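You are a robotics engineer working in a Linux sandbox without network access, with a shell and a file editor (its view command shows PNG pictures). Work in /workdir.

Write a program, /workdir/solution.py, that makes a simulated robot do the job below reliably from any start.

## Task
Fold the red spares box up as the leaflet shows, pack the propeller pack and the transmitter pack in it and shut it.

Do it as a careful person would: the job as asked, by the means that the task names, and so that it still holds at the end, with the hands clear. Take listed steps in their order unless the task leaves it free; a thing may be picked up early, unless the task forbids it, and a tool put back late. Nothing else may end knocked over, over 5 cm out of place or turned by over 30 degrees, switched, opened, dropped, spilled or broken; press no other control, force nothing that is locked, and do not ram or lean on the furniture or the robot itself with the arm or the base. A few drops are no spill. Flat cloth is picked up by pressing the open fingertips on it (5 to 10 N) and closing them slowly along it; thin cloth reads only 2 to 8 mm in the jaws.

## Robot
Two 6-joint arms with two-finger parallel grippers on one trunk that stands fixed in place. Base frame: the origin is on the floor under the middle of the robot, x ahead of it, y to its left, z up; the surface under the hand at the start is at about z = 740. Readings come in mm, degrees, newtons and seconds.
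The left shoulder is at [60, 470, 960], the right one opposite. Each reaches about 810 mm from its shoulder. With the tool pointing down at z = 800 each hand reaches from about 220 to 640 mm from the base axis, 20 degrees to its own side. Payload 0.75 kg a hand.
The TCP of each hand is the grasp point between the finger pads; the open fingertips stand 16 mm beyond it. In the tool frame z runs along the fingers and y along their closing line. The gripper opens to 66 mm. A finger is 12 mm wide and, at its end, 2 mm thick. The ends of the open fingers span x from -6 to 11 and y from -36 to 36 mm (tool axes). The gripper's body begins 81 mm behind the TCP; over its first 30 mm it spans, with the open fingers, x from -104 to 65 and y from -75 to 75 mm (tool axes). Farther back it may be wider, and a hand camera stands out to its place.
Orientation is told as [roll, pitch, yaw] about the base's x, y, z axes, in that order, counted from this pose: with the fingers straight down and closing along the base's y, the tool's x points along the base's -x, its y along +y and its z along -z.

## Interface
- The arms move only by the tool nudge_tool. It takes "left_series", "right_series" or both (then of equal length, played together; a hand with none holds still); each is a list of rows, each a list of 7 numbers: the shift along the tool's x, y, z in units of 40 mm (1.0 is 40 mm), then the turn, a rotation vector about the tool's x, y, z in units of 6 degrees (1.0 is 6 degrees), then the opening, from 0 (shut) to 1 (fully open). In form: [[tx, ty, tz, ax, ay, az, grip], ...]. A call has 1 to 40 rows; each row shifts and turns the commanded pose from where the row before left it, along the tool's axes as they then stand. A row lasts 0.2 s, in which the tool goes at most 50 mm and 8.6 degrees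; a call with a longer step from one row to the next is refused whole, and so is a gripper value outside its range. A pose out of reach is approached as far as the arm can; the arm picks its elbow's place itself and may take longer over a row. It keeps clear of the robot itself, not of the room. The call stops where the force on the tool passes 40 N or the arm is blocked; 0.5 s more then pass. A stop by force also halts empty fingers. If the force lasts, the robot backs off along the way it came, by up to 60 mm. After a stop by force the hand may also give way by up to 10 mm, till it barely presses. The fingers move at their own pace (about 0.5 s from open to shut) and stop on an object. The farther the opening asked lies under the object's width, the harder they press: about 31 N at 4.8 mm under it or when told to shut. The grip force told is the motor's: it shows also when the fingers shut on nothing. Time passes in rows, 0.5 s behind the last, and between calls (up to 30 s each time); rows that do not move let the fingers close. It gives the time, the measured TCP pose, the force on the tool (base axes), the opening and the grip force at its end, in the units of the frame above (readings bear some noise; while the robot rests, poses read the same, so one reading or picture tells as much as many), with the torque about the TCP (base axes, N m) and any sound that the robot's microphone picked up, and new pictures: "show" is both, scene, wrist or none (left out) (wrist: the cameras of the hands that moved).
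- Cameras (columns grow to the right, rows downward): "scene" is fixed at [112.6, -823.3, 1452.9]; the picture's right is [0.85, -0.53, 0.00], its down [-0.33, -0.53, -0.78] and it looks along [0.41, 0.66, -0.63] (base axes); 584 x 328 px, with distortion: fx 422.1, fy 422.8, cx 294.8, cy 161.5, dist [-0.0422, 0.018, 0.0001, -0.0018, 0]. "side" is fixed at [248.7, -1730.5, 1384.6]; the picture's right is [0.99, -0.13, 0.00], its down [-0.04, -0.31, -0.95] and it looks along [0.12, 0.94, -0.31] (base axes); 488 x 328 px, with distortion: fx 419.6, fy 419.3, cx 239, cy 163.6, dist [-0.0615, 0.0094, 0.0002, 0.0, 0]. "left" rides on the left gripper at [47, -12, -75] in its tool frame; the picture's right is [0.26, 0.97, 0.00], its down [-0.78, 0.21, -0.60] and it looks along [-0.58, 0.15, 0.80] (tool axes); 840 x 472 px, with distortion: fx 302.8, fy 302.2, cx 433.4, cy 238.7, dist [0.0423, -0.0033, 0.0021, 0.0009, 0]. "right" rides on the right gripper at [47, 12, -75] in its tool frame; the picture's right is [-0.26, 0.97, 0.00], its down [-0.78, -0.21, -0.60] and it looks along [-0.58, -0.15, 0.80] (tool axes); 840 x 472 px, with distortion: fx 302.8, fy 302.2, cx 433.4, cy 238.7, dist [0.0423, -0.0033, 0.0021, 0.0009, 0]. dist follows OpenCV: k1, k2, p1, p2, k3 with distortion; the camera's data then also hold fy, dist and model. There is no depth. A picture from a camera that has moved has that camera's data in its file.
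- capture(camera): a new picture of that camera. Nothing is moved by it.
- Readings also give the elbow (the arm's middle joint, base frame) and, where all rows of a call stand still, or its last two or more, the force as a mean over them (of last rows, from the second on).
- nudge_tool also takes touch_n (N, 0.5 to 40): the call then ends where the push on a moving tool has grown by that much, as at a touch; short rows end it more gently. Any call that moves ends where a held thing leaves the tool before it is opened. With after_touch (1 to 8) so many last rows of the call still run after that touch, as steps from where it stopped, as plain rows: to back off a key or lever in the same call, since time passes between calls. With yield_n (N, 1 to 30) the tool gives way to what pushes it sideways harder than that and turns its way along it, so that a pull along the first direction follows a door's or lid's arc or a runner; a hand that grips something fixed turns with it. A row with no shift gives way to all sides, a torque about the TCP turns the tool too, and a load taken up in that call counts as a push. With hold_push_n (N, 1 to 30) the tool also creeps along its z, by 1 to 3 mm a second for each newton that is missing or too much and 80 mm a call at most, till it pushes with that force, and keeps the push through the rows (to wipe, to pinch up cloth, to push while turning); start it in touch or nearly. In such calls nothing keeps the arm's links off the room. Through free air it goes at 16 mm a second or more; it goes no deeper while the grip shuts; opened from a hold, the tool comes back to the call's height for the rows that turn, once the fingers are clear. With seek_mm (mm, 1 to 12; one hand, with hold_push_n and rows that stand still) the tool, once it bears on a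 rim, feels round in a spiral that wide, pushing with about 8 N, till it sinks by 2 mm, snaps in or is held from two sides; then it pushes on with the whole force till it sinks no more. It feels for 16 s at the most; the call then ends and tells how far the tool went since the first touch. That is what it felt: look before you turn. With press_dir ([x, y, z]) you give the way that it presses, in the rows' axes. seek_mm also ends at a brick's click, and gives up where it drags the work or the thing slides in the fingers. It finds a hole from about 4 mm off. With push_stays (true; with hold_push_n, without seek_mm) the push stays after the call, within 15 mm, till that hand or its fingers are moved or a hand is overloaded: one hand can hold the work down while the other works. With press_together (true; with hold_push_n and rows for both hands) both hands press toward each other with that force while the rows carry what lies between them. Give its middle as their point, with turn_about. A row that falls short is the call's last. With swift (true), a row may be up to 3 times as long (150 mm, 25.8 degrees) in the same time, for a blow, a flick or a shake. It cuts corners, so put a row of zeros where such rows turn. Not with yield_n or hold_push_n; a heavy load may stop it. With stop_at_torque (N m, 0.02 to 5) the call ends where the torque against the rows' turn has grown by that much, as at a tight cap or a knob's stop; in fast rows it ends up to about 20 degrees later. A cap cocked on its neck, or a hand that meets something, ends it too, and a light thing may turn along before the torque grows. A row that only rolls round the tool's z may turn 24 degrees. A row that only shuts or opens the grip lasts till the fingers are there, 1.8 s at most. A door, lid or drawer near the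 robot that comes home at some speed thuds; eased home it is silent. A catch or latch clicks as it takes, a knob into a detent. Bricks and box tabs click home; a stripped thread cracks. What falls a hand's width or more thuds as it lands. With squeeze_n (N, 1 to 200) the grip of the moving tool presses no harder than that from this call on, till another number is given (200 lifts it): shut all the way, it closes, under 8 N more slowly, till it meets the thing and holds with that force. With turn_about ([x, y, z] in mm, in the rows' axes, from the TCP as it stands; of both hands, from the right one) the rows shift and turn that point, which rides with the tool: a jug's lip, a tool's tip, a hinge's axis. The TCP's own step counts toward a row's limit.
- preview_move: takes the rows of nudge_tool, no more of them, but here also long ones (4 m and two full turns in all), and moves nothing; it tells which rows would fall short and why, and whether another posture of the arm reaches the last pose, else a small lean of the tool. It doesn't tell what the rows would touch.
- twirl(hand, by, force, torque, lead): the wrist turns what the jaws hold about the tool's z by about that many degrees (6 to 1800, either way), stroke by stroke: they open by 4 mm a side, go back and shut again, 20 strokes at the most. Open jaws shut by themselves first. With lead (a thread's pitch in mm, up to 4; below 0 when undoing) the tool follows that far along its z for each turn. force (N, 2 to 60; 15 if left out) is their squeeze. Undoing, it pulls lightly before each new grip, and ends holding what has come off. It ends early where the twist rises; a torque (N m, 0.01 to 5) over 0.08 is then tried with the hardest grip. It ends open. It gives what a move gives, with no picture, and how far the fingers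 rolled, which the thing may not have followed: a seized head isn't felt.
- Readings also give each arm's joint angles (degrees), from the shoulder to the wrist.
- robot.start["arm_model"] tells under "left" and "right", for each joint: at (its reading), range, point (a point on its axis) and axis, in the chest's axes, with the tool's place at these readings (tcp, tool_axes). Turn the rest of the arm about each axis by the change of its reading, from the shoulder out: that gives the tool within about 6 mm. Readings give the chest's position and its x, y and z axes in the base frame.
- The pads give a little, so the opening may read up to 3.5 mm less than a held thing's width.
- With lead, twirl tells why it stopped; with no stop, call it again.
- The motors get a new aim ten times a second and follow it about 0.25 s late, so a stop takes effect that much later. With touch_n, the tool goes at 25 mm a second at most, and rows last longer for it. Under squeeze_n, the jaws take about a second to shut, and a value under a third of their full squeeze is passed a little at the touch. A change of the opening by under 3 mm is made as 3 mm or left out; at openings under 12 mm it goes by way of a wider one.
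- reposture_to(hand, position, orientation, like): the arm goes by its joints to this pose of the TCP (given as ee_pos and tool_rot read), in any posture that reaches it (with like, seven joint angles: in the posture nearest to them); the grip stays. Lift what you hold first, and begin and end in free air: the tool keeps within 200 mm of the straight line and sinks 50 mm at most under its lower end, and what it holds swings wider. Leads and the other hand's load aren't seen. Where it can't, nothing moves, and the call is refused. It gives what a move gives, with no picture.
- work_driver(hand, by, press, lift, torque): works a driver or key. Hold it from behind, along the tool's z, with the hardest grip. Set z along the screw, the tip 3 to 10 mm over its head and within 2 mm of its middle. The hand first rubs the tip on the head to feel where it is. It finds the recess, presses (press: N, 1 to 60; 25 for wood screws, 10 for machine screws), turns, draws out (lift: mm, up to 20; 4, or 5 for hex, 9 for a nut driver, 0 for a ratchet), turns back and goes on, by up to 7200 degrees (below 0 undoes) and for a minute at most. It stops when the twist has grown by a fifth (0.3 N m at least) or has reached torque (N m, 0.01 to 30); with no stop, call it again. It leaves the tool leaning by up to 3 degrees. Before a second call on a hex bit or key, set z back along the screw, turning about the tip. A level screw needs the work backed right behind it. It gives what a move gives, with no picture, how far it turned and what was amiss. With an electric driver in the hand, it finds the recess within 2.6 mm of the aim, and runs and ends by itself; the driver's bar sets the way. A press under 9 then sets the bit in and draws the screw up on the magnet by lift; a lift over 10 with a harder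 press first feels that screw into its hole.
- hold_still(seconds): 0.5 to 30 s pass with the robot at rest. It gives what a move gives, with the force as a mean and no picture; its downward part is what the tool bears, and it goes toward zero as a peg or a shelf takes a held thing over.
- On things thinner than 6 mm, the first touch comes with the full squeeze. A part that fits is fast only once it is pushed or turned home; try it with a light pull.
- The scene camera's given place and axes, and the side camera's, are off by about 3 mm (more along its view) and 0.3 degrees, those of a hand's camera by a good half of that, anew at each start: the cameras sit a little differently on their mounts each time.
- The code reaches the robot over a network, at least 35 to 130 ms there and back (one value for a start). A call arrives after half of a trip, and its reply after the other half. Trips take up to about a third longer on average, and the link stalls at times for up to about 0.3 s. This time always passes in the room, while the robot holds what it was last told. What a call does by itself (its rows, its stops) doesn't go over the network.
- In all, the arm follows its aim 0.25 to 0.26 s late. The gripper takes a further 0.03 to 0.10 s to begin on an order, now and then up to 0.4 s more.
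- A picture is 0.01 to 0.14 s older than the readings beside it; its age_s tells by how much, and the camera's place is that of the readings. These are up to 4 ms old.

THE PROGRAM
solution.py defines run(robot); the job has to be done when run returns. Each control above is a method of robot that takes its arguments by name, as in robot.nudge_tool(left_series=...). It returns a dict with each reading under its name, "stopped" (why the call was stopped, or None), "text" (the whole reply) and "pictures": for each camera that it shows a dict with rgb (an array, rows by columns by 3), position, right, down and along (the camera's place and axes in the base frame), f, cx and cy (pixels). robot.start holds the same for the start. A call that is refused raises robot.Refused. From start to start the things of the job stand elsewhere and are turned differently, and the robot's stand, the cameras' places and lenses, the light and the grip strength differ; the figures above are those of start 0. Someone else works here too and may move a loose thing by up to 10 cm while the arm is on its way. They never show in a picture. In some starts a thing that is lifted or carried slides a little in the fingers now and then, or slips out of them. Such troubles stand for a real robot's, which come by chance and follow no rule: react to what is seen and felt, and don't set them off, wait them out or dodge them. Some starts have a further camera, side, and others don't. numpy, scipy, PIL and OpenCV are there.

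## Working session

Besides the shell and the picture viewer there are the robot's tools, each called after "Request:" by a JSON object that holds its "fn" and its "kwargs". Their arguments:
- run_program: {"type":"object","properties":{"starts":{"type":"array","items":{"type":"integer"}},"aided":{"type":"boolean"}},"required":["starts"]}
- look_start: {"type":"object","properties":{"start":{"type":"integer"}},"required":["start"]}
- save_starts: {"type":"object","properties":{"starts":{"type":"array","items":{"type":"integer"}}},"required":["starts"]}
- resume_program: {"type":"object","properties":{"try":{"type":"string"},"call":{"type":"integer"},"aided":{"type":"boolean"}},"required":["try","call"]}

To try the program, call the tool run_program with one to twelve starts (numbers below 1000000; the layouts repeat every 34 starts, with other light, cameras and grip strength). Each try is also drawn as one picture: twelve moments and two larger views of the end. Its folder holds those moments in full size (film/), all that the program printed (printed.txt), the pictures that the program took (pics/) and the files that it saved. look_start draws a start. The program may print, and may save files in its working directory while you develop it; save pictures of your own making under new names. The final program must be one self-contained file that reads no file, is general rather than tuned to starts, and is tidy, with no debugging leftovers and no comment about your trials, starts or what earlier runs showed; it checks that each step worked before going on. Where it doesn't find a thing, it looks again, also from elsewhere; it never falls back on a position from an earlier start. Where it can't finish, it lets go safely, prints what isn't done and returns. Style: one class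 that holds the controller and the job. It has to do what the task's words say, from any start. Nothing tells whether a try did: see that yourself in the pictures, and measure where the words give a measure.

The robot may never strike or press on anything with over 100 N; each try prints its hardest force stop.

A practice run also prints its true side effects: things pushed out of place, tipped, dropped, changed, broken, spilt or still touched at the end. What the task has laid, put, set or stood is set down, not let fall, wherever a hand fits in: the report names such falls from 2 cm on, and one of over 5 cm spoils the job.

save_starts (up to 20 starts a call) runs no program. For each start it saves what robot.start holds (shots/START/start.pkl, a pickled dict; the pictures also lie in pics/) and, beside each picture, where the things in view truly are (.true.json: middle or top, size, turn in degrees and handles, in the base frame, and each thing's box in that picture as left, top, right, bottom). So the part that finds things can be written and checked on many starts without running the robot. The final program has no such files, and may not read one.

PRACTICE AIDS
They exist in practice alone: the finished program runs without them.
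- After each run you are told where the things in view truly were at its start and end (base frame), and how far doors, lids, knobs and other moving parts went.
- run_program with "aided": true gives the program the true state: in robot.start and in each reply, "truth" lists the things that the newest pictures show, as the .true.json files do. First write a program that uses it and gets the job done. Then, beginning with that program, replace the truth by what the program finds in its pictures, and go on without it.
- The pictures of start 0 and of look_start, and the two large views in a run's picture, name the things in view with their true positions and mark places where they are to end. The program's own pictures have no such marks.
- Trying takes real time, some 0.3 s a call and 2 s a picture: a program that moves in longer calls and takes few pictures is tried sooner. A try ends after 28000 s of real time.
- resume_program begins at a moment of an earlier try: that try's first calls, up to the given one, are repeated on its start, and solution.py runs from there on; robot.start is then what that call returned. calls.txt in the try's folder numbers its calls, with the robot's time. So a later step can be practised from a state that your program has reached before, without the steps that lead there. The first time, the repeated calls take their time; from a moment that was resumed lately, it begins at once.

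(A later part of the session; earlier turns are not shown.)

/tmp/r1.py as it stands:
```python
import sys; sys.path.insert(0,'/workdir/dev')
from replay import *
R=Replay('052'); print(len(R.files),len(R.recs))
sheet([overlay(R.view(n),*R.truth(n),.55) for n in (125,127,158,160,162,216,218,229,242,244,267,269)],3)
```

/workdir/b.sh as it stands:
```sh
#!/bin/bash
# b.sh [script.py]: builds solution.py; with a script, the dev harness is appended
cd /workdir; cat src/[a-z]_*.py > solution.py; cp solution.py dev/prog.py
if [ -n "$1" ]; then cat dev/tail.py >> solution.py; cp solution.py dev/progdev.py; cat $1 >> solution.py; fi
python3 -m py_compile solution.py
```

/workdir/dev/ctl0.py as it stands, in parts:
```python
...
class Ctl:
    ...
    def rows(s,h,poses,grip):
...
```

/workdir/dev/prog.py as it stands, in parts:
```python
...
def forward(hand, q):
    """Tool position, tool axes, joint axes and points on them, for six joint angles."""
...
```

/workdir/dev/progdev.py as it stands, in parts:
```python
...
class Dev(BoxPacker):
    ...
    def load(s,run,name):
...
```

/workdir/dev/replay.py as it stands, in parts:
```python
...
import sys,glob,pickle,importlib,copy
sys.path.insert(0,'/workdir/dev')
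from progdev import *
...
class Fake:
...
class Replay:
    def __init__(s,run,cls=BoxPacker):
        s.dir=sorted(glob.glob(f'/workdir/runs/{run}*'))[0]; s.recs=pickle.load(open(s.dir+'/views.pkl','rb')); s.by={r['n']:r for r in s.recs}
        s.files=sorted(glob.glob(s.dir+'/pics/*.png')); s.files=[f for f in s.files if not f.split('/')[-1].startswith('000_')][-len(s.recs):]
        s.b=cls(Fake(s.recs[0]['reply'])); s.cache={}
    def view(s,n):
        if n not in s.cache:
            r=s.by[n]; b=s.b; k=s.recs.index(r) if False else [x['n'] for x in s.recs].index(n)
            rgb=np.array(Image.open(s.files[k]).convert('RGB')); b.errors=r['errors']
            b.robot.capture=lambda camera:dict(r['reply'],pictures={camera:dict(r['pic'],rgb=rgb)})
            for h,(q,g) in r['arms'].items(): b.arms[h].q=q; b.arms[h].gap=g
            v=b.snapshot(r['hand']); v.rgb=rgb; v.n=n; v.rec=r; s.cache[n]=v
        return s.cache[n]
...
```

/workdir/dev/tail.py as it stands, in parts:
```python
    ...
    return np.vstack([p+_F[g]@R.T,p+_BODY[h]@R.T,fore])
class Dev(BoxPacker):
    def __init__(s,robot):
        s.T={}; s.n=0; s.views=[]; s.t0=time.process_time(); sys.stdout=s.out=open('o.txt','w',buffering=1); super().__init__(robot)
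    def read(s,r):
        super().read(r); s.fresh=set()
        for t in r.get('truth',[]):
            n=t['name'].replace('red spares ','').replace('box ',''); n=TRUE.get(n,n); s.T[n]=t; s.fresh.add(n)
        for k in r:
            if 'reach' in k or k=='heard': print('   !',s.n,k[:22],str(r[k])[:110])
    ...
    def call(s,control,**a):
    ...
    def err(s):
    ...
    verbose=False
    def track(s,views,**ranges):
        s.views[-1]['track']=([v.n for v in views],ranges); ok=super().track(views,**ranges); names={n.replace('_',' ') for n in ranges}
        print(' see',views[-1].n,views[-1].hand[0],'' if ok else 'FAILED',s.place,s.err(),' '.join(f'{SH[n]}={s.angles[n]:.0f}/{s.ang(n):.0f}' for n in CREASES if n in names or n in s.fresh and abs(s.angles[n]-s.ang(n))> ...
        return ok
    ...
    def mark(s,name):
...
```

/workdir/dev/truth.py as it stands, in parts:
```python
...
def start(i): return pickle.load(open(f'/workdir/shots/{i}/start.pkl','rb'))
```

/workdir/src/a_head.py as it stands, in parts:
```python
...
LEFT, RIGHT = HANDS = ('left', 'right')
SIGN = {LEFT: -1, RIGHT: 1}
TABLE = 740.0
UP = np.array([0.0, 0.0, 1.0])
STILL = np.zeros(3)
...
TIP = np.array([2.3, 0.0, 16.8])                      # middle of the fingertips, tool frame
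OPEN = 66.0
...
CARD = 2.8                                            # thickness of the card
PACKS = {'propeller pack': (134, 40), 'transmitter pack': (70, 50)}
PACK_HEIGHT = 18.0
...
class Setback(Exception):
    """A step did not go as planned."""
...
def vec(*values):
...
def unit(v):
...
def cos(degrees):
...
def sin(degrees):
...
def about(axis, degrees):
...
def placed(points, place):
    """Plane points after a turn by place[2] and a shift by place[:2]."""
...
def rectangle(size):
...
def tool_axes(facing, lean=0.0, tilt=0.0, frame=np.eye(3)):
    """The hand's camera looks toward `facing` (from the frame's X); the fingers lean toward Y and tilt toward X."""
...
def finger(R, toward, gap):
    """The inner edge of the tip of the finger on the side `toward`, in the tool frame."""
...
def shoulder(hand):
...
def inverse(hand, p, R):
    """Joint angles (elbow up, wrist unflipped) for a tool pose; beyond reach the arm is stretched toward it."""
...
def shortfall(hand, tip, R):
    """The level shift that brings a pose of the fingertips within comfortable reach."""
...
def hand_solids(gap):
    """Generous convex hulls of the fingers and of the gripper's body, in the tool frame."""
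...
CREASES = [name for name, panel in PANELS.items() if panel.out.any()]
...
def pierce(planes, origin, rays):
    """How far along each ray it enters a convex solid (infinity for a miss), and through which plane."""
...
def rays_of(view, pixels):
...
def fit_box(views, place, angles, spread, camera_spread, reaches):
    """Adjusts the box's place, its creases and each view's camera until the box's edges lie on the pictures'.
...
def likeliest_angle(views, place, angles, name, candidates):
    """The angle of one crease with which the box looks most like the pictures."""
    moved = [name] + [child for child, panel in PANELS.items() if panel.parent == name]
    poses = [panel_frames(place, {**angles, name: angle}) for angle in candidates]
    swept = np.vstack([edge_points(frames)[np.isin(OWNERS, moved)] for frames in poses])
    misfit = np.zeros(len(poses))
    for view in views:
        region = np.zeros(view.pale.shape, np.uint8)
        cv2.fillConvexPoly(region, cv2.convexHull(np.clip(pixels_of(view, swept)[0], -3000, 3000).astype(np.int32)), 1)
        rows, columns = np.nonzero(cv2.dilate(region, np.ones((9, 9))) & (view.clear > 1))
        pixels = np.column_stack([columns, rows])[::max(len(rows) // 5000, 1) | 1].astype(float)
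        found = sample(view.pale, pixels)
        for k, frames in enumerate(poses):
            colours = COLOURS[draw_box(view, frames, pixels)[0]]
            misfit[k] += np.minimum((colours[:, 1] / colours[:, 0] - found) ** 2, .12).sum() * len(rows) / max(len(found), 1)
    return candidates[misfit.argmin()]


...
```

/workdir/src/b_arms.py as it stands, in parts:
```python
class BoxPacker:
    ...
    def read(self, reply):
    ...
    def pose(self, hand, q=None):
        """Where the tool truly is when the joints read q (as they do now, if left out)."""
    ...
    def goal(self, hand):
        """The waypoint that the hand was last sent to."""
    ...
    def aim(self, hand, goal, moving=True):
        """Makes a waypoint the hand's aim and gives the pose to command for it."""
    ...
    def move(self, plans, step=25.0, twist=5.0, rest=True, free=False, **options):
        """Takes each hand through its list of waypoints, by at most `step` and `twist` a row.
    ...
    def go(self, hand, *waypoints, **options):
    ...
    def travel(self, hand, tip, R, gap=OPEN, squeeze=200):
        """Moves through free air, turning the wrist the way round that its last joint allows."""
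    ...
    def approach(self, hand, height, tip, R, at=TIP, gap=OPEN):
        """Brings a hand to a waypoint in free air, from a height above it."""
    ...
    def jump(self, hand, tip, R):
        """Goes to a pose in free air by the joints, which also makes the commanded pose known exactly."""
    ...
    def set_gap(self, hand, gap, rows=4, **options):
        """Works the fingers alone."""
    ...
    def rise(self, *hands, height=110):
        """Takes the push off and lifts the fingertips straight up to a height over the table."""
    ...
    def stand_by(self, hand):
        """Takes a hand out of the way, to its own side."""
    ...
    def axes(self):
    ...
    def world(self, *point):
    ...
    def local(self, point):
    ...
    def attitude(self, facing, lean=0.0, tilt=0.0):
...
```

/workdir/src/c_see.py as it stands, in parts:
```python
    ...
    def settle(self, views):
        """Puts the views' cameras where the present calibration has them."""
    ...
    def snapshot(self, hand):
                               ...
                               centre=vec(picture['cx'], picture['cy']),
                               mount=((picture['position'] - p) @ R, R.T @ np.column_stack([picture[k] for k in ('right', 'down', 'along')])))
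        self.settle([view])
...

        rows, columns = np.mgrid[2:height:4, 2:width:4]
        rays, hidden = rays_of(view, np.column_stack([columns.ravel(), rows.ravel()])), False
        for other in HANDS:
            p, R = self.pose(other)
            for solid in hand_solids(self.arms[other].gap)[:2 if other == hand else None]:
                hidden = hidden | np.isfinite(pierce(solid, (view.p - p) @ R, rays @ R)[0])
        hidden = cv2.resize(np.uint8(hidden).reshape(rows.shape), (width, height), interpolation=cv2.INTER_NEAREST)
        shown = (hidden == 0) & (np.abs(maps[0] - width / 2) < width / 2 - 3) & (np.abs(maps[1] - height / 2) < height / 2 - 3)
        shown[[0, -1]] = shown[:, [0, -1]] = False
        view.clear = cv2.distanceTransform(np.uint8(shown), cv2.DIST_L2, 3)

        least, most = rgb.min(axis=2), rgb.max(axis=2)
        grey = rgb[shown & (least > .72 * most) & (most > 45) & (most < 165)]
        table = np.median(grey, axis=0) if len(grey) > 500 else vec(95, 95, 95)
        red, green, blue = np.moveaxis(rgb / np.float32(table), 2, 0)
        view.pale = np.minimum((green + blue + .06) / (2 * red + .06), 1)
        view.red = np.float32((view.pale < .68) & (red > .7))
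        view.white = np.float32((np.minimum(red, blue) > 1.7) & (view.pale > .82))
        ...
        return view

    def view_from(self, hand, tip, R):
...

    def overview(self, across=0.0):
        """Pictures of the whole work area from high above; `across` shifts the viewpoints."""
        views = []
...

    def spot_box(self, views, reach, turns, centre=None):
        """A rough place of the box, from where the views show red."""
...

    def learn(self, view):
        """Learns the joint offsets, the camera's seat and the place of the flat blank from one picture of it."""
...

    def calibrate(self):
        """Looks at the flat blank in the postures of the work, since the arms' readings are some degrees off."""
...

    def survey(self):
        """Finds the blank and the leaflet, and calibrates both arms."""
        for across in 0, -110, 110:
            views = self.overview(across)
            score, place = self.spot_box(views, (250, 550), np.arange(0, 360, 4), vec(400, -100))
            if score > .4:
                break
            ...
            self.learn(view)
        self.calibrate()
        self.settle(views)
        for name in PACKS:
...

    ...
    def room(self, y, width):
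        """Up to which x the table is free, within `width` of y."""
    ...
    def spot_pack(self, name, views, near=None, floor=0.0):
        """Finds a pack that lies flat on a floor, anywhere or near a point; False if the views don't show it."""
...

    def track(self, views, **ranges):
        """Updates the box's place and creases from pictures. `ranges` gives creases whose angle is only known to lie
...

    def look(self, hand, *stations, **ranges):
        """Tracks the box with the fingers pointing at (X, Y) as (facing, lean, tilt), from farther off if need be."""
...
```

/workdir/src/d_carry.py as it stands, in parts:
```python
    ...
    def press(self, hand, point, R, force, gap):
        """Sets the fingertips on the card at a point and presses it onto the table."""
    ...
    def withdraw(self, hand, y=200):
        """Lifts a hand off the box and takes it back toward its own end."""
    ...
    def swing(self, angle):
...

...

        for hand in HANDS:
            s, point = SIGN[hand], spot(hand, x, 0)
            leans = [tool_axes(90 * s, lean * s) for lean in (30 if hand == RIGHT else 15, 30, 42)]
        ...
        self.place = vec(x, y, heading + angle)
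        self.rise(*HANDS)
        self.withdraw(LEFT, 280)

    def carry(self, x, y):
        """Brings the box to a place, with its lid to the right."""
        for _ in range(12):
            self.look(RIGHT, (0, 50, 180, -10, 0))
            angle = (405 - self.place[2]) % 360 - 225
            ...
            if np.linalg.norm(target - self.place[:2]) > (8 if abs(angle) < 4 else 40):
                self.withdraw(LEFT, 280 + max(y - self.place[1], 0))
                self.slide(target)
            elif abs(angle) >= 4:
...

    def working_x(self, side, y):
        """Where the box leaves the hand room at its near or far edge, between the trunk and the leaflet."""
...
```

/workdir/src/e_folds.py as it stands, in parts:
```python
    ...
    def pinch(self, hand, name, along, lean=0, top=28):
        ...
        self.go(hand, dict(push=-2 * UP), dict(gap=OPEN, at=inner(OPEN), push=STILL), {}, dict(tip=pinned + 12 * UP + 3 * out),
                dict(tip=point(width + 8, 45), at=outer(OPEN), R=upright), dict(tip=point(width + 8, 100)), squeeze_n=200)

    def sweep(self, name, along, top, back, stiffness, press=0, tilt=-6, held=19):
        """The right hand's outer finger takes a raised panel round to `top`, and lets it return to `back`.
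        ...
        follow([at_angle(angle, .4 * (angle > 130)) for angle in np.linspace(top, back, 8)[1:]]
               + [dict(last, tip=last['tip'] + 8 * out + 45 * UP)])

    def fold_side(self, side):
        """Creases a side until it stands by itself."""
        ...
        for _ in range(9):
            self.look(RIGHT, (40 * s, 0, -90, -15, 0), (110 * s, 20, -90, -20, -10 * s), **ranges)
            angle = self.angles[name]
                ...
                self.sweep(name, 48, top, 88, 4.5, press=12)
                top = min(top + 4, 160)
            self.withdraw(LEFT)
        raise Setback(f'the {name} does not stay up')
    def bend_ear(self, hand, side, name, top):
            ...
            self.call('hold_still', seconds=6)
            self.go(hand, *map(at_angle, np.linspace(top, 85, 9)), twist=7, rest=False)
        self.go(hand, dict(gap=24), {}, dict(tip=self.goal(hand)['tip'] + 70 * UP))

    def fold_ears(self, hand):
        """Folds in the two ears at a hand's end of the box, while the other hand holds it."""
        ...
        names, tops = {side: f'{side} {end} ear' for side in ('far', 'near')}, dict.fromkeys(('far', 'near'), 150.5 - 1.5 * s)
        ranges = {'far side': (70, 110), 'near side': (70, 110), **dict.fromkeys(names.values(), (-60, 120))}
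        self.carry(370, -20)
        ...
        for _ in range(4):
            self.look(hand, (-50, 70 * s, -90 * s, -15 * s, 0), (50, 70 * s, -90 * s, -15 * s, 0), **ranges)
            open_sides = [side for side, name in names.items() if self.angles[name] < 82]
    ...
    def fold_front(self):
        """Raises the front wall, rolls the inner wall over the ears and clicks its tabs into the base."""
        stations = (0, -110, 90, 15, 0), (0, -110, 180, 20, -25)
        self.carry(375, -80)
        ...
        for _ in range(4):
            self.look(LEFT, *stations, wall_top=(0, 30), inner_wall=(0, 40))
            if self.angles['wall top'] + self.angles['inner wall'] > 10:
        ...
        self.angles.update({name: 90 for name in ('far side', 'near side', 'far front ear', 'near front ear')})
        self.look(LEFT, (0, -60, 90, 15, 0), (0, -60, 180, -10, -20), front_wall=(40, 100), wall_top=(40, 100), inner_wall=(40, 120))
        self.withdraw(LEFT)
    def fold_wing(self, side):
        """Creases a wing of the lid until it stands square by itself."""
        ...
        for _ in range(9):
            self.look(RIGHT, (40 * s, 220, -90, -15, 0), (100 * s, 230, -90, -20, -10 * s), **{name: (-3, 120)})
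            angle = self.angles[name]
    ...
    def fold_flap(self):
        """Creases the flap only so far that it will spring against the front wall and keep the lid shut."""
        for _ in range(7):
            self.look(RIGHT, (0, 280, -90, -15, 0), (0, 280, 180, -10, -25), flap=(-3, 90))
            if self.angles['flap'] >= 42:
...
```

View /workdir/view/a.png

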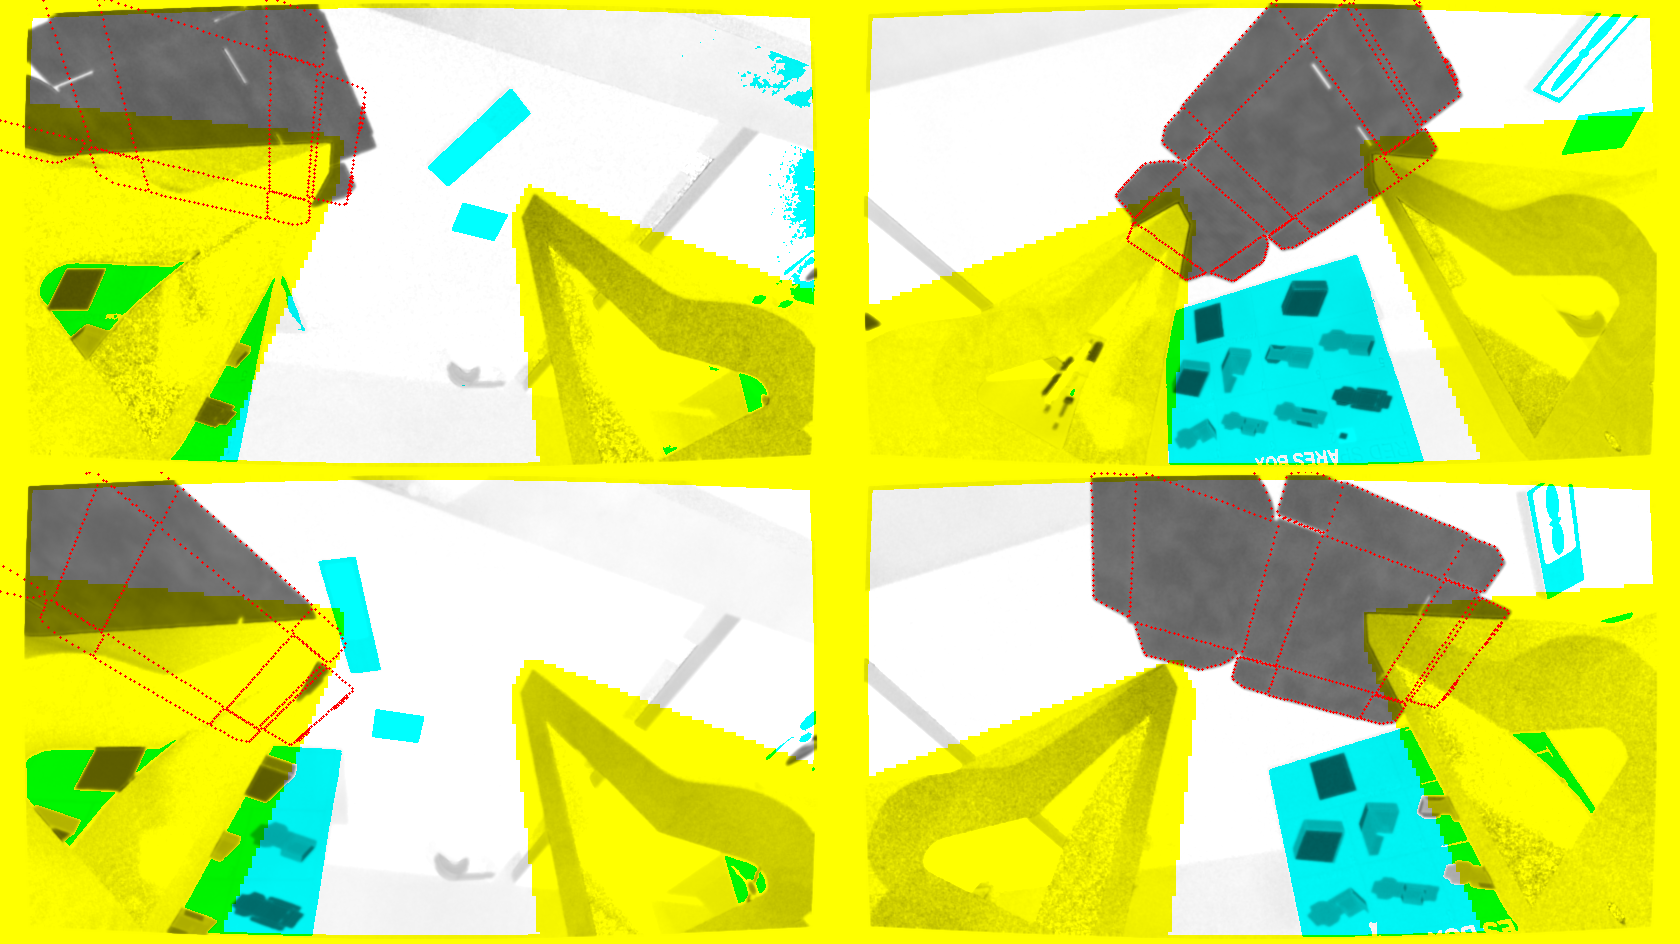

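```bash
cd /workdir; python3 - <<'E'
p='dev/replay.py'; s=open(p).read()
s=s.replace("s.b=cls(Fake(s.recs[0]['reply'])); s.cache={}","s.b=cls(Fake(pickle.load(open('/workdir/shots/0/start.pkl','rb')))); s.cache={}")
s=s.replace("b.arms[h].q=q; b.arms[h].gap=g","b.arms[h].q=q; b.arms[h].gap=g; b.arms[h].read=forward(h,q)[:2]")
open(p,'w').write(s)
E
python3 /tmp/r1.py; ls runs/052_start17/pics | tail -4; python3 -c "
import pickle; r=pickle.load(open('runs/052_start17/views.pkl','rb')); print(r[-1]['reply'].keys(), r[-1]['pic'].keys())"
```

```text
69 69
317_right.json
317_right.png
327_right.json
327_right.png
dict_keys(['stopped', 'taken', 'truth']) dict_keys(['position', 'right', 'down', 'along', 'f', 'cx', 'cy', 'fy', 'dist', 'model', 'age_s'])
```

View /workdir/view/a.png

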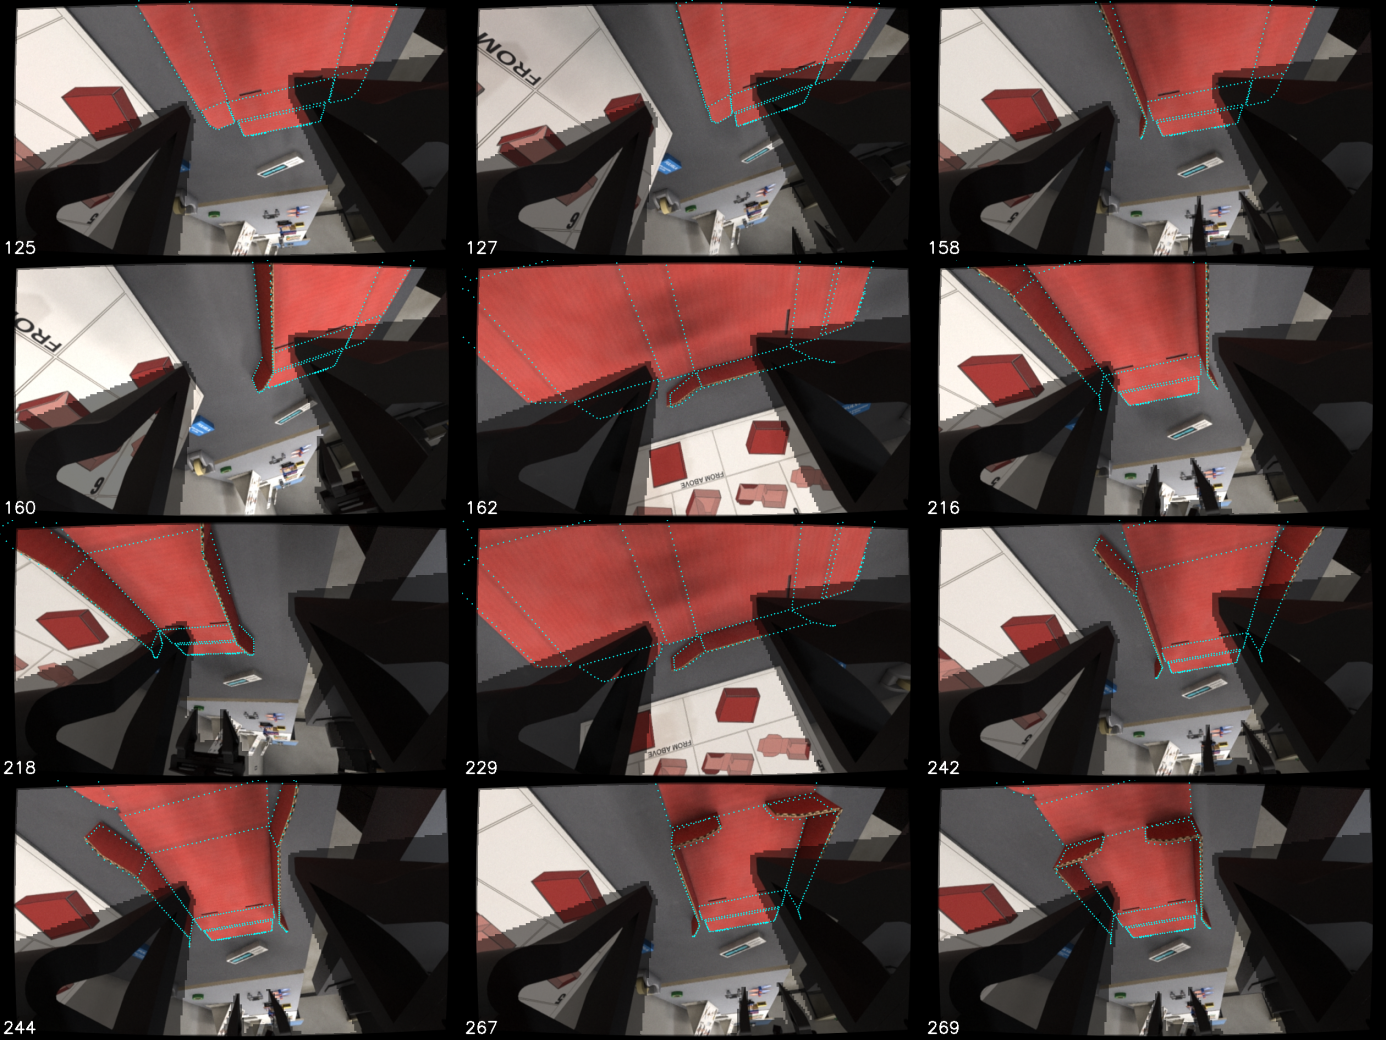

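```bash
cd /workdir; python3 - <<'E'
def sub(p,*pairs):
    s=open(p).read()
    for a,b in pairs:
        assert s.count(a)==1,(p,a,s.count(a)); s=s.replace(a,b)
    open(p,'w').write(s)
open('dev/sub.py','w').write('''def sub(p,*pairs):
    p='/workdir/'+p; s=open(p).read()
    for a,b in pairs:
        assert s.count(a)==1,(p,a,s.count(a)); s=s.replace(a,b)
    open(p,'w').write(s)
def between(p,start,end,new):
    p='/workdir/'+p; s=open(p).read(); i=s.index(start); j=s.index(end,i+1) if end else len(s)
    open(p,'w').write(s[:i]+new+s[j:])
''')
E
python3 - <<'E'
import sys; sys.path.insert(0,'/workdir/dev')
from sub import *
sub('src/a_head.py',("    misfit = np.zeros(len(poses))\n","    misfit = .15 * np.abs(candidates - angles[name])\n"))
between('src/c_see.py',"        rows, columns = np.mgrid[2:height:4","        red, green, blue =",'''        rows, columns = np.mgrid[2:height:4, 2:width:4]
        rays, covered = rays_of(view, np.column_stack([columns.ravel(), rows.ravel()])), {}
        for other in HANDS:
            p, R = self.pose(other)
            solids = hand_solids(self.arms[other].gap)[:2 if other == hand else None]
            hit = np.any([np.isfinite(pierce(solid, (view.p - p) @ R, rays @ R)[0]) for solid in solids], axis=0)
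            covered[other == hand] = cv2.resize(np.uint8(hit).reshape(rows.shape), (width, height)) > 0
        framed = (np.abs(maps[0] - width / 2) < width / 2 - 3) & (np.abs(maps[1] - height / 2) < height / 2 - 3)
        framed[[0, -1]] = framed[:, [0, -1]] = False
        least, most = rgb.min(axis=2), rgb.max(axis=2)
        grey = rgb[framed & ~covered[True] & (least > .72 * most) & (most > 45) & (most < 165)]
        table = np.median(grey, axis=0) if len(grey) > 500 else vec(95, 95, 95)
        dark = cv2.morphologyEx(np.uint8(covered[True] & (most < .72 * table.max())), cv2.MORPH_CLOSE, np.ones((31, 31)))
        shown = framed & ~covered[False] & (cv2.dilate(dark, np.ones((7, 7))) == 0)
        view.clear = cv2.distanceTransform(np.uint8(shown), cv2.DIST_L2, 3)

''')
between('src/c_see.py',"    def track(self","    def look(self",'''    def track(self, views, ranges):
        """Updates the box's place and creases from pictures; `ranges` bounds the creases whose angles are in doubt."""
        place = self.place
        for search in False, True:
            self.settle(views)
            if search:
                place = self.spot_box(views, 130, np.arange(-21, 22, 3))[1]
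            spread = [12, 12, 4] + [8 if name in ranges else 2 for name in CREASES]
            fit = fit_box(views, place, self.angles, spread, (.3, .05), (28, 16, 8))
            for _ in range(2):
                before = dict(fit.angles)
                for name, (low, high) in ranges.items():
                    fit.angles[name] = likeliest_angle(views, fit.place, fit.angles, name, np.arange(low, high + 1, 3.0))
                settled = all(abs(fit.angles[name] - before[name]) < 8 for name in ranges)
                fit = fit_box(views, fit.place, fit.angles, [6, 6, 2] + [3] * len(CREASES), (.3, .05), (8, 4, 4))
                if settled:
                    break
            if fit.sound:
                self.place, self.angles = fit.place, fit.angles
                return True
        return False

''')
between('src/c_see.py',"    def look(self",None,'''    def look(self, hand, stations, ranges=()):
        """Tracks the box with the fingers pointing at (X, Y) as (facing, lean, tilt), from farther off if need be."""
        for distance in 190, 270:
            views, frame = [], about(2, 180)
            for x, y, *attitude in stations:
                R = tool_axes(*attitude, frame=frame)
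                views.append(self.view_from(hand, vec(*self.place[:2], TABLE) + frame @ vec(x, y, 0) - distance * R[:, 2], R))
            if self.track(views, dict(ranges)):
                return
        raise Setback('the box is not where or as it should be')
''')
between('src/c_see.py',"    def calibrate(self","    def survey",'''    def calibrate(self, count):
        """Looks at the flat blank in some postures of the work, since the arms' readings are some degrees off."""
        self.doubt[24:, 24:] += 1e4 * np.eye(3)
        postures = [(0, 130, 170, 90, 15, 0), (-50, 20, 190, 0, 5, -10), (0, 0, 130, 0, 42, 0), (60, 60, 150, 160, 15, 8),
                    (0, 110, 130, 90, 30, 0), (0, -60, 150, -80, 35, 0), (70, 40, 130, 10, 15, 20), (-30, 80, 110, 45, 5, -8)]
        for hand, other in (LEFT, RIGHT), (RIGHT, LEFT):
            self.stand_by(other)
            s, learnt = SIGN[hand], 0
            for x, y, z, facing, lean, tilt in postures:
                middle = self.world(0, 70, 0)
                tip, R = vec(max(middle[0], 360) + x, middle[1] - s * y, TABLE + z), tool_axes(s * facing, s * lean, tilt)
                learnt += self.learn(self.view_from(hand, tip, R))
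                if learnt == count:
                    break
            if learnt < 3:
                raise Setback(f'the {hand} camera does not make out the blank')

''')
sub('src/c_see.py',("        self.calibrate()\n","        self.calibrate(3)\n"),("if score > .4:","if score > .3:"))
sub('src/d_carry.py',("self.look(RIGHT, (0, 50, 180, -10, 0))","self.look(RIGHT, [(0, 95, -90, -12, 0)])"),
 ("""        for hand in HANDS:
            s, point""","""        self.withdraw(RIGHT, 220)
        for hand in HANDS:
            s, point"""),
 ("""                self.withdraw(LEFT, 280 + max(y - self.place[1], 0))
""",""),
 ("""        for _ in range(12):
""","""        self.rise(*HANDS)
        self.travel(LEFT, vec(370, max(y, self.place[1]) + 270, TABLE + 150), tool_axes(-90, -15))
        for _ in range(12):
"""),
 ("self.withdraw(LEFT, 280)\n","self.withdraw(LEFT, 310)\n"))
sub('src/e_folds.py',
 ("self.look(RIGHT, (40 * s, 0, -90, -15, 0), (110 * s, 20, -90, -20, -10 * s), **ranges)","self.look(RIGHT, [(-10 * s, 95, -90, -12, 0), (95 * s, 70, -90, -20, -5 * s)], ranges)"),
 ("self.look(hand, (-50, 70 * s, -90 * s, -15 * s, 0), (50, 70 * s, -90 * s, -15 * s, 0), **ranges)","self.look(hand, [(x, 80 * s, -90 * s, -12 * s, 0) for x in (-45, 45)], ranges)"),
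 ("ranges = {'far side': (70, 110), 'near side': (70, 110), **dict.fromkeys(names.values(), (-60, 120))}","ranges = dict.fromkeys(names.values(), (-60, 120))"),
 ("stations = (0, -110, 90, 15, 0), (0, -110, 180, 20, -25)","stations = [(0, -130, 90, 12, 0), (30, -110, 180, 15, -20)]"),
 ("self.look(LEFT, *stations, wall_top=(0, 30), inner_wall=(0, 40))","self.look(LEFT, stations, {'wall top': (0, 30), 'inner wall': (0, 40)})"),
 ("self.look(LEFT, (0, -60, 90, 15, 0), (0, -60, 180, -10, -20), front_wall=(40, 100), wall_top=(40, 100), inner_wall=(40, 120))","self.look(LEFT, [(0, -70, 90, 12, 0), (30, -50, 180, -10, -20)], dict.fromkeys(('front wall', 'wall top', 'inner wall'), (40, 115)))"),
 ("self.look(RIGHT, (40 * s, 220, -90, -15, 0), (100 * s, 230, -90, -20, -10 * s), **{name: (-3, 120)})","self.look(RIGHT, [(0, 260, -90, -8, 0), (95 * s, 240, -90, -18, -5 * s)], {name: (-3, 120)})"),
 ("self.look(RIGHT, (0, 280, -90, -15, 0), (0, 280, 180, -10, -25), flap=(-3, 90))","self.look(RIGHT, [(0, 290, -90, -8, 0), (30, 270, 180, -5, -20)], {'flap': (-3, 90)})"),
 ("dict(tip=point(width + 8, 100)), squeeze_n=200)\n","dict(tip=point(width + 8, 100)), squeeze_n=200)\n        self.angles[name] = 12\n"),
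 ("               + [dict(last, tip=last['tip'] + 8 * out + 45 * UP)])\n","               + [dict(last, tip=last['tip'] + 8 * out + 45 * UP)])\n        self.angles[name] = top * (.59 if press else .48)\n"),
 ("twist=7, rest=False)\n","twist=7, rest=False)\n            self.angles[name] = 86\n"),
 ("                top = min(top + 4, 160)\n","                self.angles.update({f'{side} {end} ear': -24 for end in ('front', 'back')})\n                top = min(top + 4, 160)\n"))
sub('dev/tail.py',("def track(s,views,**ranges):","def track(s,views,ranges):"),("ok=super().track(views,**ranges); names={n.replace('_',' ') for n in ranges}","ok=super().track(views,ranges); names=set(ranges)"),
 ("'' if ok else 'FAILED',","'' if ok else 'FAILED',f'{LAST[0].agree.sum()}/{len(LAST[0].agree)}',"),
 ("class Dev(BoxPacker):","LAST=[None]; _fit=fit_box\ndef fit_box(*a):\n    LAST[0]=_fit(*a); return LAST[0]\nclass Dev(BoxPacker):"))
E
cat > src/f_lid.py <<'E'

    # ---- the back wall and the lid ----

    def on_lid(self, wall, lid, r, depth=2.0, x=0.0):
        """The point r along the lid and `depth` out from its middle plane, for angles of the back wall and the lid."""
        both = wall + lid
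        return self.world(x, 81.5 + 51 * cos(wall) + r * cos(both) + depth * sin(both),
                          CARD / 2 + 51 * sin(wall) + r * sin(both) - depth * cos(both))

    def hold_rim(self):
        """The left hand holds the box down by the top of its front wall."""
        self.approach(LEFT, 55, self.world(0, -78.5, 62), self.attitude(180, 48), gap=0)
        self.go(LEFT, dict(tip=self.world(0, -78.5, 54)), dict(push=-16 * UP), step=4)

    def leave_rim(self):
        self.go(LEFT, dict(push=STILL), dict(tip=self.world(0, -112, 62)), dict(tip=self.world(0, -135, 130), R=self.attitude(180, 35)), step=12)

    def lift_lid(self):
        """Lifts the lid off the table by its near wing, so that a finger can get under it."""
        def at_share(share):
            return dict(tip=self.on_lid(60 * share, 12 * share, 83, -18, 80), R=self.attitude(-90, 40 * share - 15))

        self.approach(RIGHT, 80, gap=40, **at_share(0))
        self.set_gap(RIGHT, 0, squeeze_n=15)
        if self.arms[RIGHT].gap > .8:
            self.go(RIGHT, *map(at_share, (.25, .5, .75, 1)), step=10, twist=4)
            self.call('hold_still', seconds=4)
            self.go(RIGHT, at_share(.8), at_share(.6), rest=False)
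            self.angles['back wall'] = 21
        self.go(RIGHT, dict(gap=30), {}, {}, dict(tip=self.goal(RIGHT)['tip'] + self.axes() @ vec(0, -10, 70)), squeeze_n=200)

    def raise_lid(self, gap):
        """The right hand gets under the lid's edge and pushes it up until the back wall stands square."""
        wall, lid = self.angles['back wall'], self.angles['lid']
        R, under = self.attitude(180, -55), self.axes() @ vec(0, -cos(59), -sin(59)) * 40
        self.travel(RIGHT, self.world(0, 350, 230), self.attitude(180, -35), gap=0)
        self.go(RIGHT, dict(tip=self.on_lid(wall, lid, 153) + under + 45 * self.axes()[:, 1] + 15 * UP, R=R),
                dict(tip=self.on_lid(wall, lid, 153) + under + 22 * self.axes()[:, 1]), free=True)
        shares = np.linspace(0, 1, 4)
        self.go(RIGHT, *[dict(tip=self.on_lid(wall + (50 - wall) * t, lid + (4 - lid) * t, 153) + under) for t in shares],
                dict(tip=self.on_lid(65, 8, 110)), self.behind_lid(80, 10, 80, -55, gap / 3), self.behind_lid(90, 15, 61, -54, gap), step=10)

    def behind_lid(self, wall, lid, r, lean, gap=OPEN):
        """The waypoint at which the right hand's upper finger bears on the outside of the lid."""
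        R = self.attitude(180, lean)
        return dict(tip=self.on_lid(wall, lid, r), R=R, gap=gap, at=finger(R, -self.axes()[:, 1], gap))

    def look_at_lid(self, walls, lids):
        self.look(LEFT, [(0, 0, 90, 25, 0), (40, 40, 180, 20, -25)], {'back wall': walls, 'lid': lids})

    def fold_back(self):
        """Creases the back wall; it springs back to a slant, which leaves the box open for the packs."""
        self.carry(380, 50)
        for _ in range(6):
            self.withdraw(RIGHT, 340)
            self.look_at_lid((0, 90), (-6, 30))
            if self.angles['back wall'] >= 33:
                return
            self.hold_rim()
            if self.angles['back wall'] + self.angles['lid'] < 13:
                self.lift_lid()
            else:
                self.raise_lid(0)
                self.call('hold_still', seconds=6)
                self.go(RIGHT, dict(tip=self.on_lid(70, 10, 90)), dict(tip=self.on_lid(50, 4, 120)), dict(tip=self.world(0, 300, 150)), step=10)
                self.angles.update({'back wall': 42, 'lid': 0})
            self.leave_rim()
        raise Setback('the back wall does not stay up')

    def round_corner(self, ajar, flap, reach, depth=CARD / 2, force=0.0):
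        """Waypoints at which the left hand spans the lid's front corner, one finger on the lid and one on the flap.

        The lid is `ajar` degrees from shut, the flap is bent by `flap`, and the finger is `reach` down the flap.
        """
        slope, back = flap - ajar, self.axes()[:, 1]
        upper = self.on_lid(90, 90 - ajar, 128)
        lower = self.on_lid(90, 90 - ajar, 153.1, 0) + self.axes() @ vec(0, -reach * cos(slope) - depth * sin(slope),
                                                                         -reach * sin(slope) + depth * cos(slope))
        span = (upper - lower) @ self.axes()
        R, gap = self.attitude(180, np.degrees(np.arctan2(span[2], span[1]))), min(np.linalg.norm(span), OPEN)
        return {LEFT: [dict(tip=upper, R=R, gap=gap, at=finger(R, back, gap), push=force * back)], RIGHT: [dict(push=-force * back)]}

    def shut(self):
        """Brings the lid over, bends the flap in behind the front wall and presses the lid down."""
        self.withdraw(RIGHT, 340)
        self.look_at_lid((20, 90), (-6, 60))
        self.hold_rim()
        self.raise_lid(OPEN)
        self.go(RIGHT, *[self.behind_lid(90, lid, 60, lean) for lid, lean in ((30, -50), (45, -45), (55, -40), (62, -35))], step=8)
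        self.leave_rim()
        self.go(LEFT, dict(tip=self.world(0, -110, 175), R=self.attitude(180, 15), gap=OPEN), *self.round_corner(42, 55, 40, 8)[LEFT], step=12)
        for stage in ((30, 55, 38, 6), (24, 56, 34), (24, 75, 32, 1.4, 1), (24, 95, 32, 1.4, 1.7), (23, 115, 32, 1.4, 2.5),
                      (14, 110, 28, 1.4, 2.5), (13, 85, 24), (12, 50, 24)):
            self.move(self.round_corner(*stage), step=5)
        R = self.attitude(180, 10)
        for ajar, force in (12, 0), (5, 0), (-.5, 2):
            self.go(LEFT, dict(tip=self.on_lid(90, 90 - ajar, 130), R=R, gap=OPEN, at=finger(R, self.axes()[:, 1], OPEN), push=-force * UP), step=6)
        self.call('hold_still', seconds=6)
        self.go(RIGHT, dict(tip=self.goal(RIGHT)['tip'] + self.axes() @ vec(0, 15, 40)), dict(tip=self.world(0, 150, 150)), step=10)
        self.go(LEFT, dict(tip=self.world(0, -50, 110), push=STILL), step=10)
        self.angles.update({'back wall': 90, 'lid': 91, 'flap': 88})
        self.withdraw(RIGHT, 300)
        self.look(LEFT, [(0, -40, 90, 25, 0), (60, -20, 180, 15, -30)], {'lid': (40, 100)})
E
cat > src/g_packs.py <<'E'

    # ---- the packs ----

    def outline(self, name, place=None):
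        """Points round the edge of a pack."""
        corners = placed(rectangle(PACKS[name]), self.packs[name] if place is None else place)
        return np.vstack([np.linspace(a, b, 12) for a, b in zip(corners, np.roll(corners, 1, axis=0))])

    def along_pack(self, tip, heading, like=0.0):
        """Upright tool axes along a heading, the way round that leaves the left wrist's last joint nearest to `like`."""
        def awkwardness(R):
            roll = inverse(LEFT, tip - R @ TIP, R)[5]
            return abs(roll - like) + 999 * (abs(roll) > 160)

        return min((tool_axes(heading + half) for half in (0, 180)), key=awkwardness)

    def find_pack(self, name, floor=0.0):
        """Looks at a pack closely, and all over the table if it is not where it was."""
        for across in 0, -110, 110:
            if name in self.packs:
                spot = vec(*self.packs[name][:2], TABLE)
                attitudes = tool_axes(-90, -8), self.along_pack(spot, self.packs[name][2])
                views = [self.view_from(LEFT, spot - 190 * R[:, 2] + 15 * R[:, 0], R) for R in attitudes]
                if self.spot_pack(name, views, spot[:2], floor):
                    return
                del self.packs[name]
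            self.spot_pack(name, self.overview([LEFT], across))
        raise Setback(f'the {name} is nowhere to be seen')

    def drag_pack(self, name):
        """Draws a pack toward the left shoulder with the fingertips."""
        spot = vec(*self.packs[name][:2], TABLE + PACK_HEIGHT)
        out = (spot - shoulder(LEFT)) * (1, 1, 0)
        shift = -unit(out) * max(np.linalg.norm(out) - 520, 60)
        frame = about(2, np.degrees(np.arctan2(out[1], out[0])))
        R = min((tool_axes(0, 0, tilt, frame) for tilt in (25, 35, 45, 52)), key=lambda R: np.linalg.norm(shortfall(LEFT, spot, R)))
        self.press(LEFT, spot, R, 5, 20)
        self.go(LEFT, dict(push=2 * unit(shift) - 5 * UP), dict(tip=self.goal(LEFT)['tip'] + shift), dict(push=-5 * UP), step=10)
        self.packs[name] = self.packs[name] + shift
        self.rise(LEFT)

    def take_pack(self, name):
        """Grips a pack across its middle, drawing it within reach first if need be; gives the tool's axes."""
        for _ in range(6):
            self.find_pack(name)
            spot = vec(*self.packs[name][:2], TABLE + 5)
            R = self.along_pack(spot, self.packs[name][2])
            if shortfall(LEFT, spot, R).any() or spot[0] > self.room(spot[1], 100) - 70:
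                self.drag_pack(name)
                continue
            self.approach(LEFT, 70, spot + 28 * UP, R)
            self.go(LEFT, dict(tip=spot), step=8)
            self.set_gap(LEFT, 0, 7, squeeze_n=20)
            if abs(self.arms[LEFT].gap - PACKS[name][1] + 1) < 5:
                return R
            self.set_gap(LEFT, OPEN, squeeze_n=200)
            self.rise(LEFT)
        raise Setback(f'the {name} cannot be gripped')

    def move_pack(self, name, place, floor, height):
        """Takes a pack, carries it at a height and sets it down on a floor; `place` tells where, once it is held."""
        R = self.take_pack(name)
        self.go(LEFT, dict(tip=self.goal(LEFT)['tip'] + height * UP), step=12)
        spot = vec(*place[:2], TABLE + floor + 5)
        self.travel(LEFT, spot + height * UP, self.along_pack(spot, place[2], self.arms[LEFT].aim[5]), 0, 20)
        self.go(LEFT, dict(tip=spot + 8 * UP), step=10)
        self.go(LEFT, dict(tip=spot - UP), step=3)
        self.packs[name] = place
        self.set_gap(LEFT, PACKS[name][1] + 9, squeeze_n=200)
        self.rise(LEFT)

    def clear_table(self):
        """Lays the packs to the left of where the folding goes on."""
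        for _ in range(6):
            astray = [name for name in PACKS if name not in self.packs or self.outline(name)[:, 1].min() < 245]
            if not astray:
                return
            for name in PACKS.keys() - self.packs.keys():
                self.find_pack(name)
            name = min(astray, key=lambda name: np.linalg.norm(self.packs[name][:2] - shoulder(LEFT)[:2]))
            others = self.outline(next(other for other in PACKS if other != name))

            def merit(place):
                gap = np.linalg.norm(self.outline(name, place)[:, None] - others, axis=2).min()
                return min(gap, 45) + .1 * abs(place[0] - 445) - .03 * abs(place[0] - self.packs[name][0])

            self.move_pack(name, max((vec(x, 290, 0) for x in np.linspace(305, 565, 14)
                                      if abs(x - 435) <= 132 - PACKS[name][0] / 2), key=merit), 0, 26)
            self.find_pack(name)
        raise Setback('the packs stay in the way')

    def pack(self, name, y):
        """Lays a pack in the box, across it at y."""
        for _ in range(4):
            self.withdraw(RIGHT, 340)
            self.look_at_lid((20, 90), (-6, 30))
            self.move_pack(name, vec(*self.world(0, y, 0)[:2], self.place[2]), CARD, 68)
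            self.find_pack(name, CARD)
            if (np.abs([self.local(vec(*point, 0))[:2] for point in self.outline(name)]) < (82, 74)).all():
                return
        raise Setback(f'the {name} does not lie in the box')
E
python3 - <<'E'
import sys; sys.path.insert(0,'/workdir/dev')
from sub import *
between('src/c_see.py',"    def overview(self","    def spot_box",'''    def overview(self, hands, across):
        """Pictures of the work area from high above; `across` shifts the viewpoints."""
        return [self.view_from(hand, vec(370 + 1.5 * tilt, across + (190 if hand == LEFT else -290), TABLE + 320), tool_axes(0, 0, tilt))
                for hand in hands for tilt in (-22, -2, 18)]

''')
sub('src/c_see.py',("self.overview(across)","self.overview(HANDS, across)"))
E
cat > /tmp/s1.py <<'E'
def script(s):
    for h in HANDS: s.jump(h,vec(340,-SIGN[h]*250,TABLE+300),tool_axes(0))
    s.survey(); print(s.err(),[int(s.room(y,30)) for y in range(-500,301,100)]); s.mark('survey')
    s.stand_by(RIGHT); s.clear_table(); s.mark('cleared')
    s.carry(s.working_x('far',-130),-80); s.mark('carried')
    s.calibrate(8); print(s.errors,s.err()); s.mark('cal')
    for side in 'far','near': s.fold_side(side); s.mark(side)
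    for h in RIGHT,LEFT: s.fold_ears(h); s.mark('ears'+h)
    s.fold_front(); s.mark('front')
    for side in 'far','near': s.fold_wing(side); s.mark(side+'wing')
    s.fold_flap(); s.mark('flap')
    s.fold_back(); s.mark('back')
    s.pack('propeller pack',-24); s.mark('P'); s.pack('transmitter pack',36); s.mark('T')
    s.shut(); s.mark('shut')
E
./b.sh /tmp/s1.py
```

```text
(no output)
```

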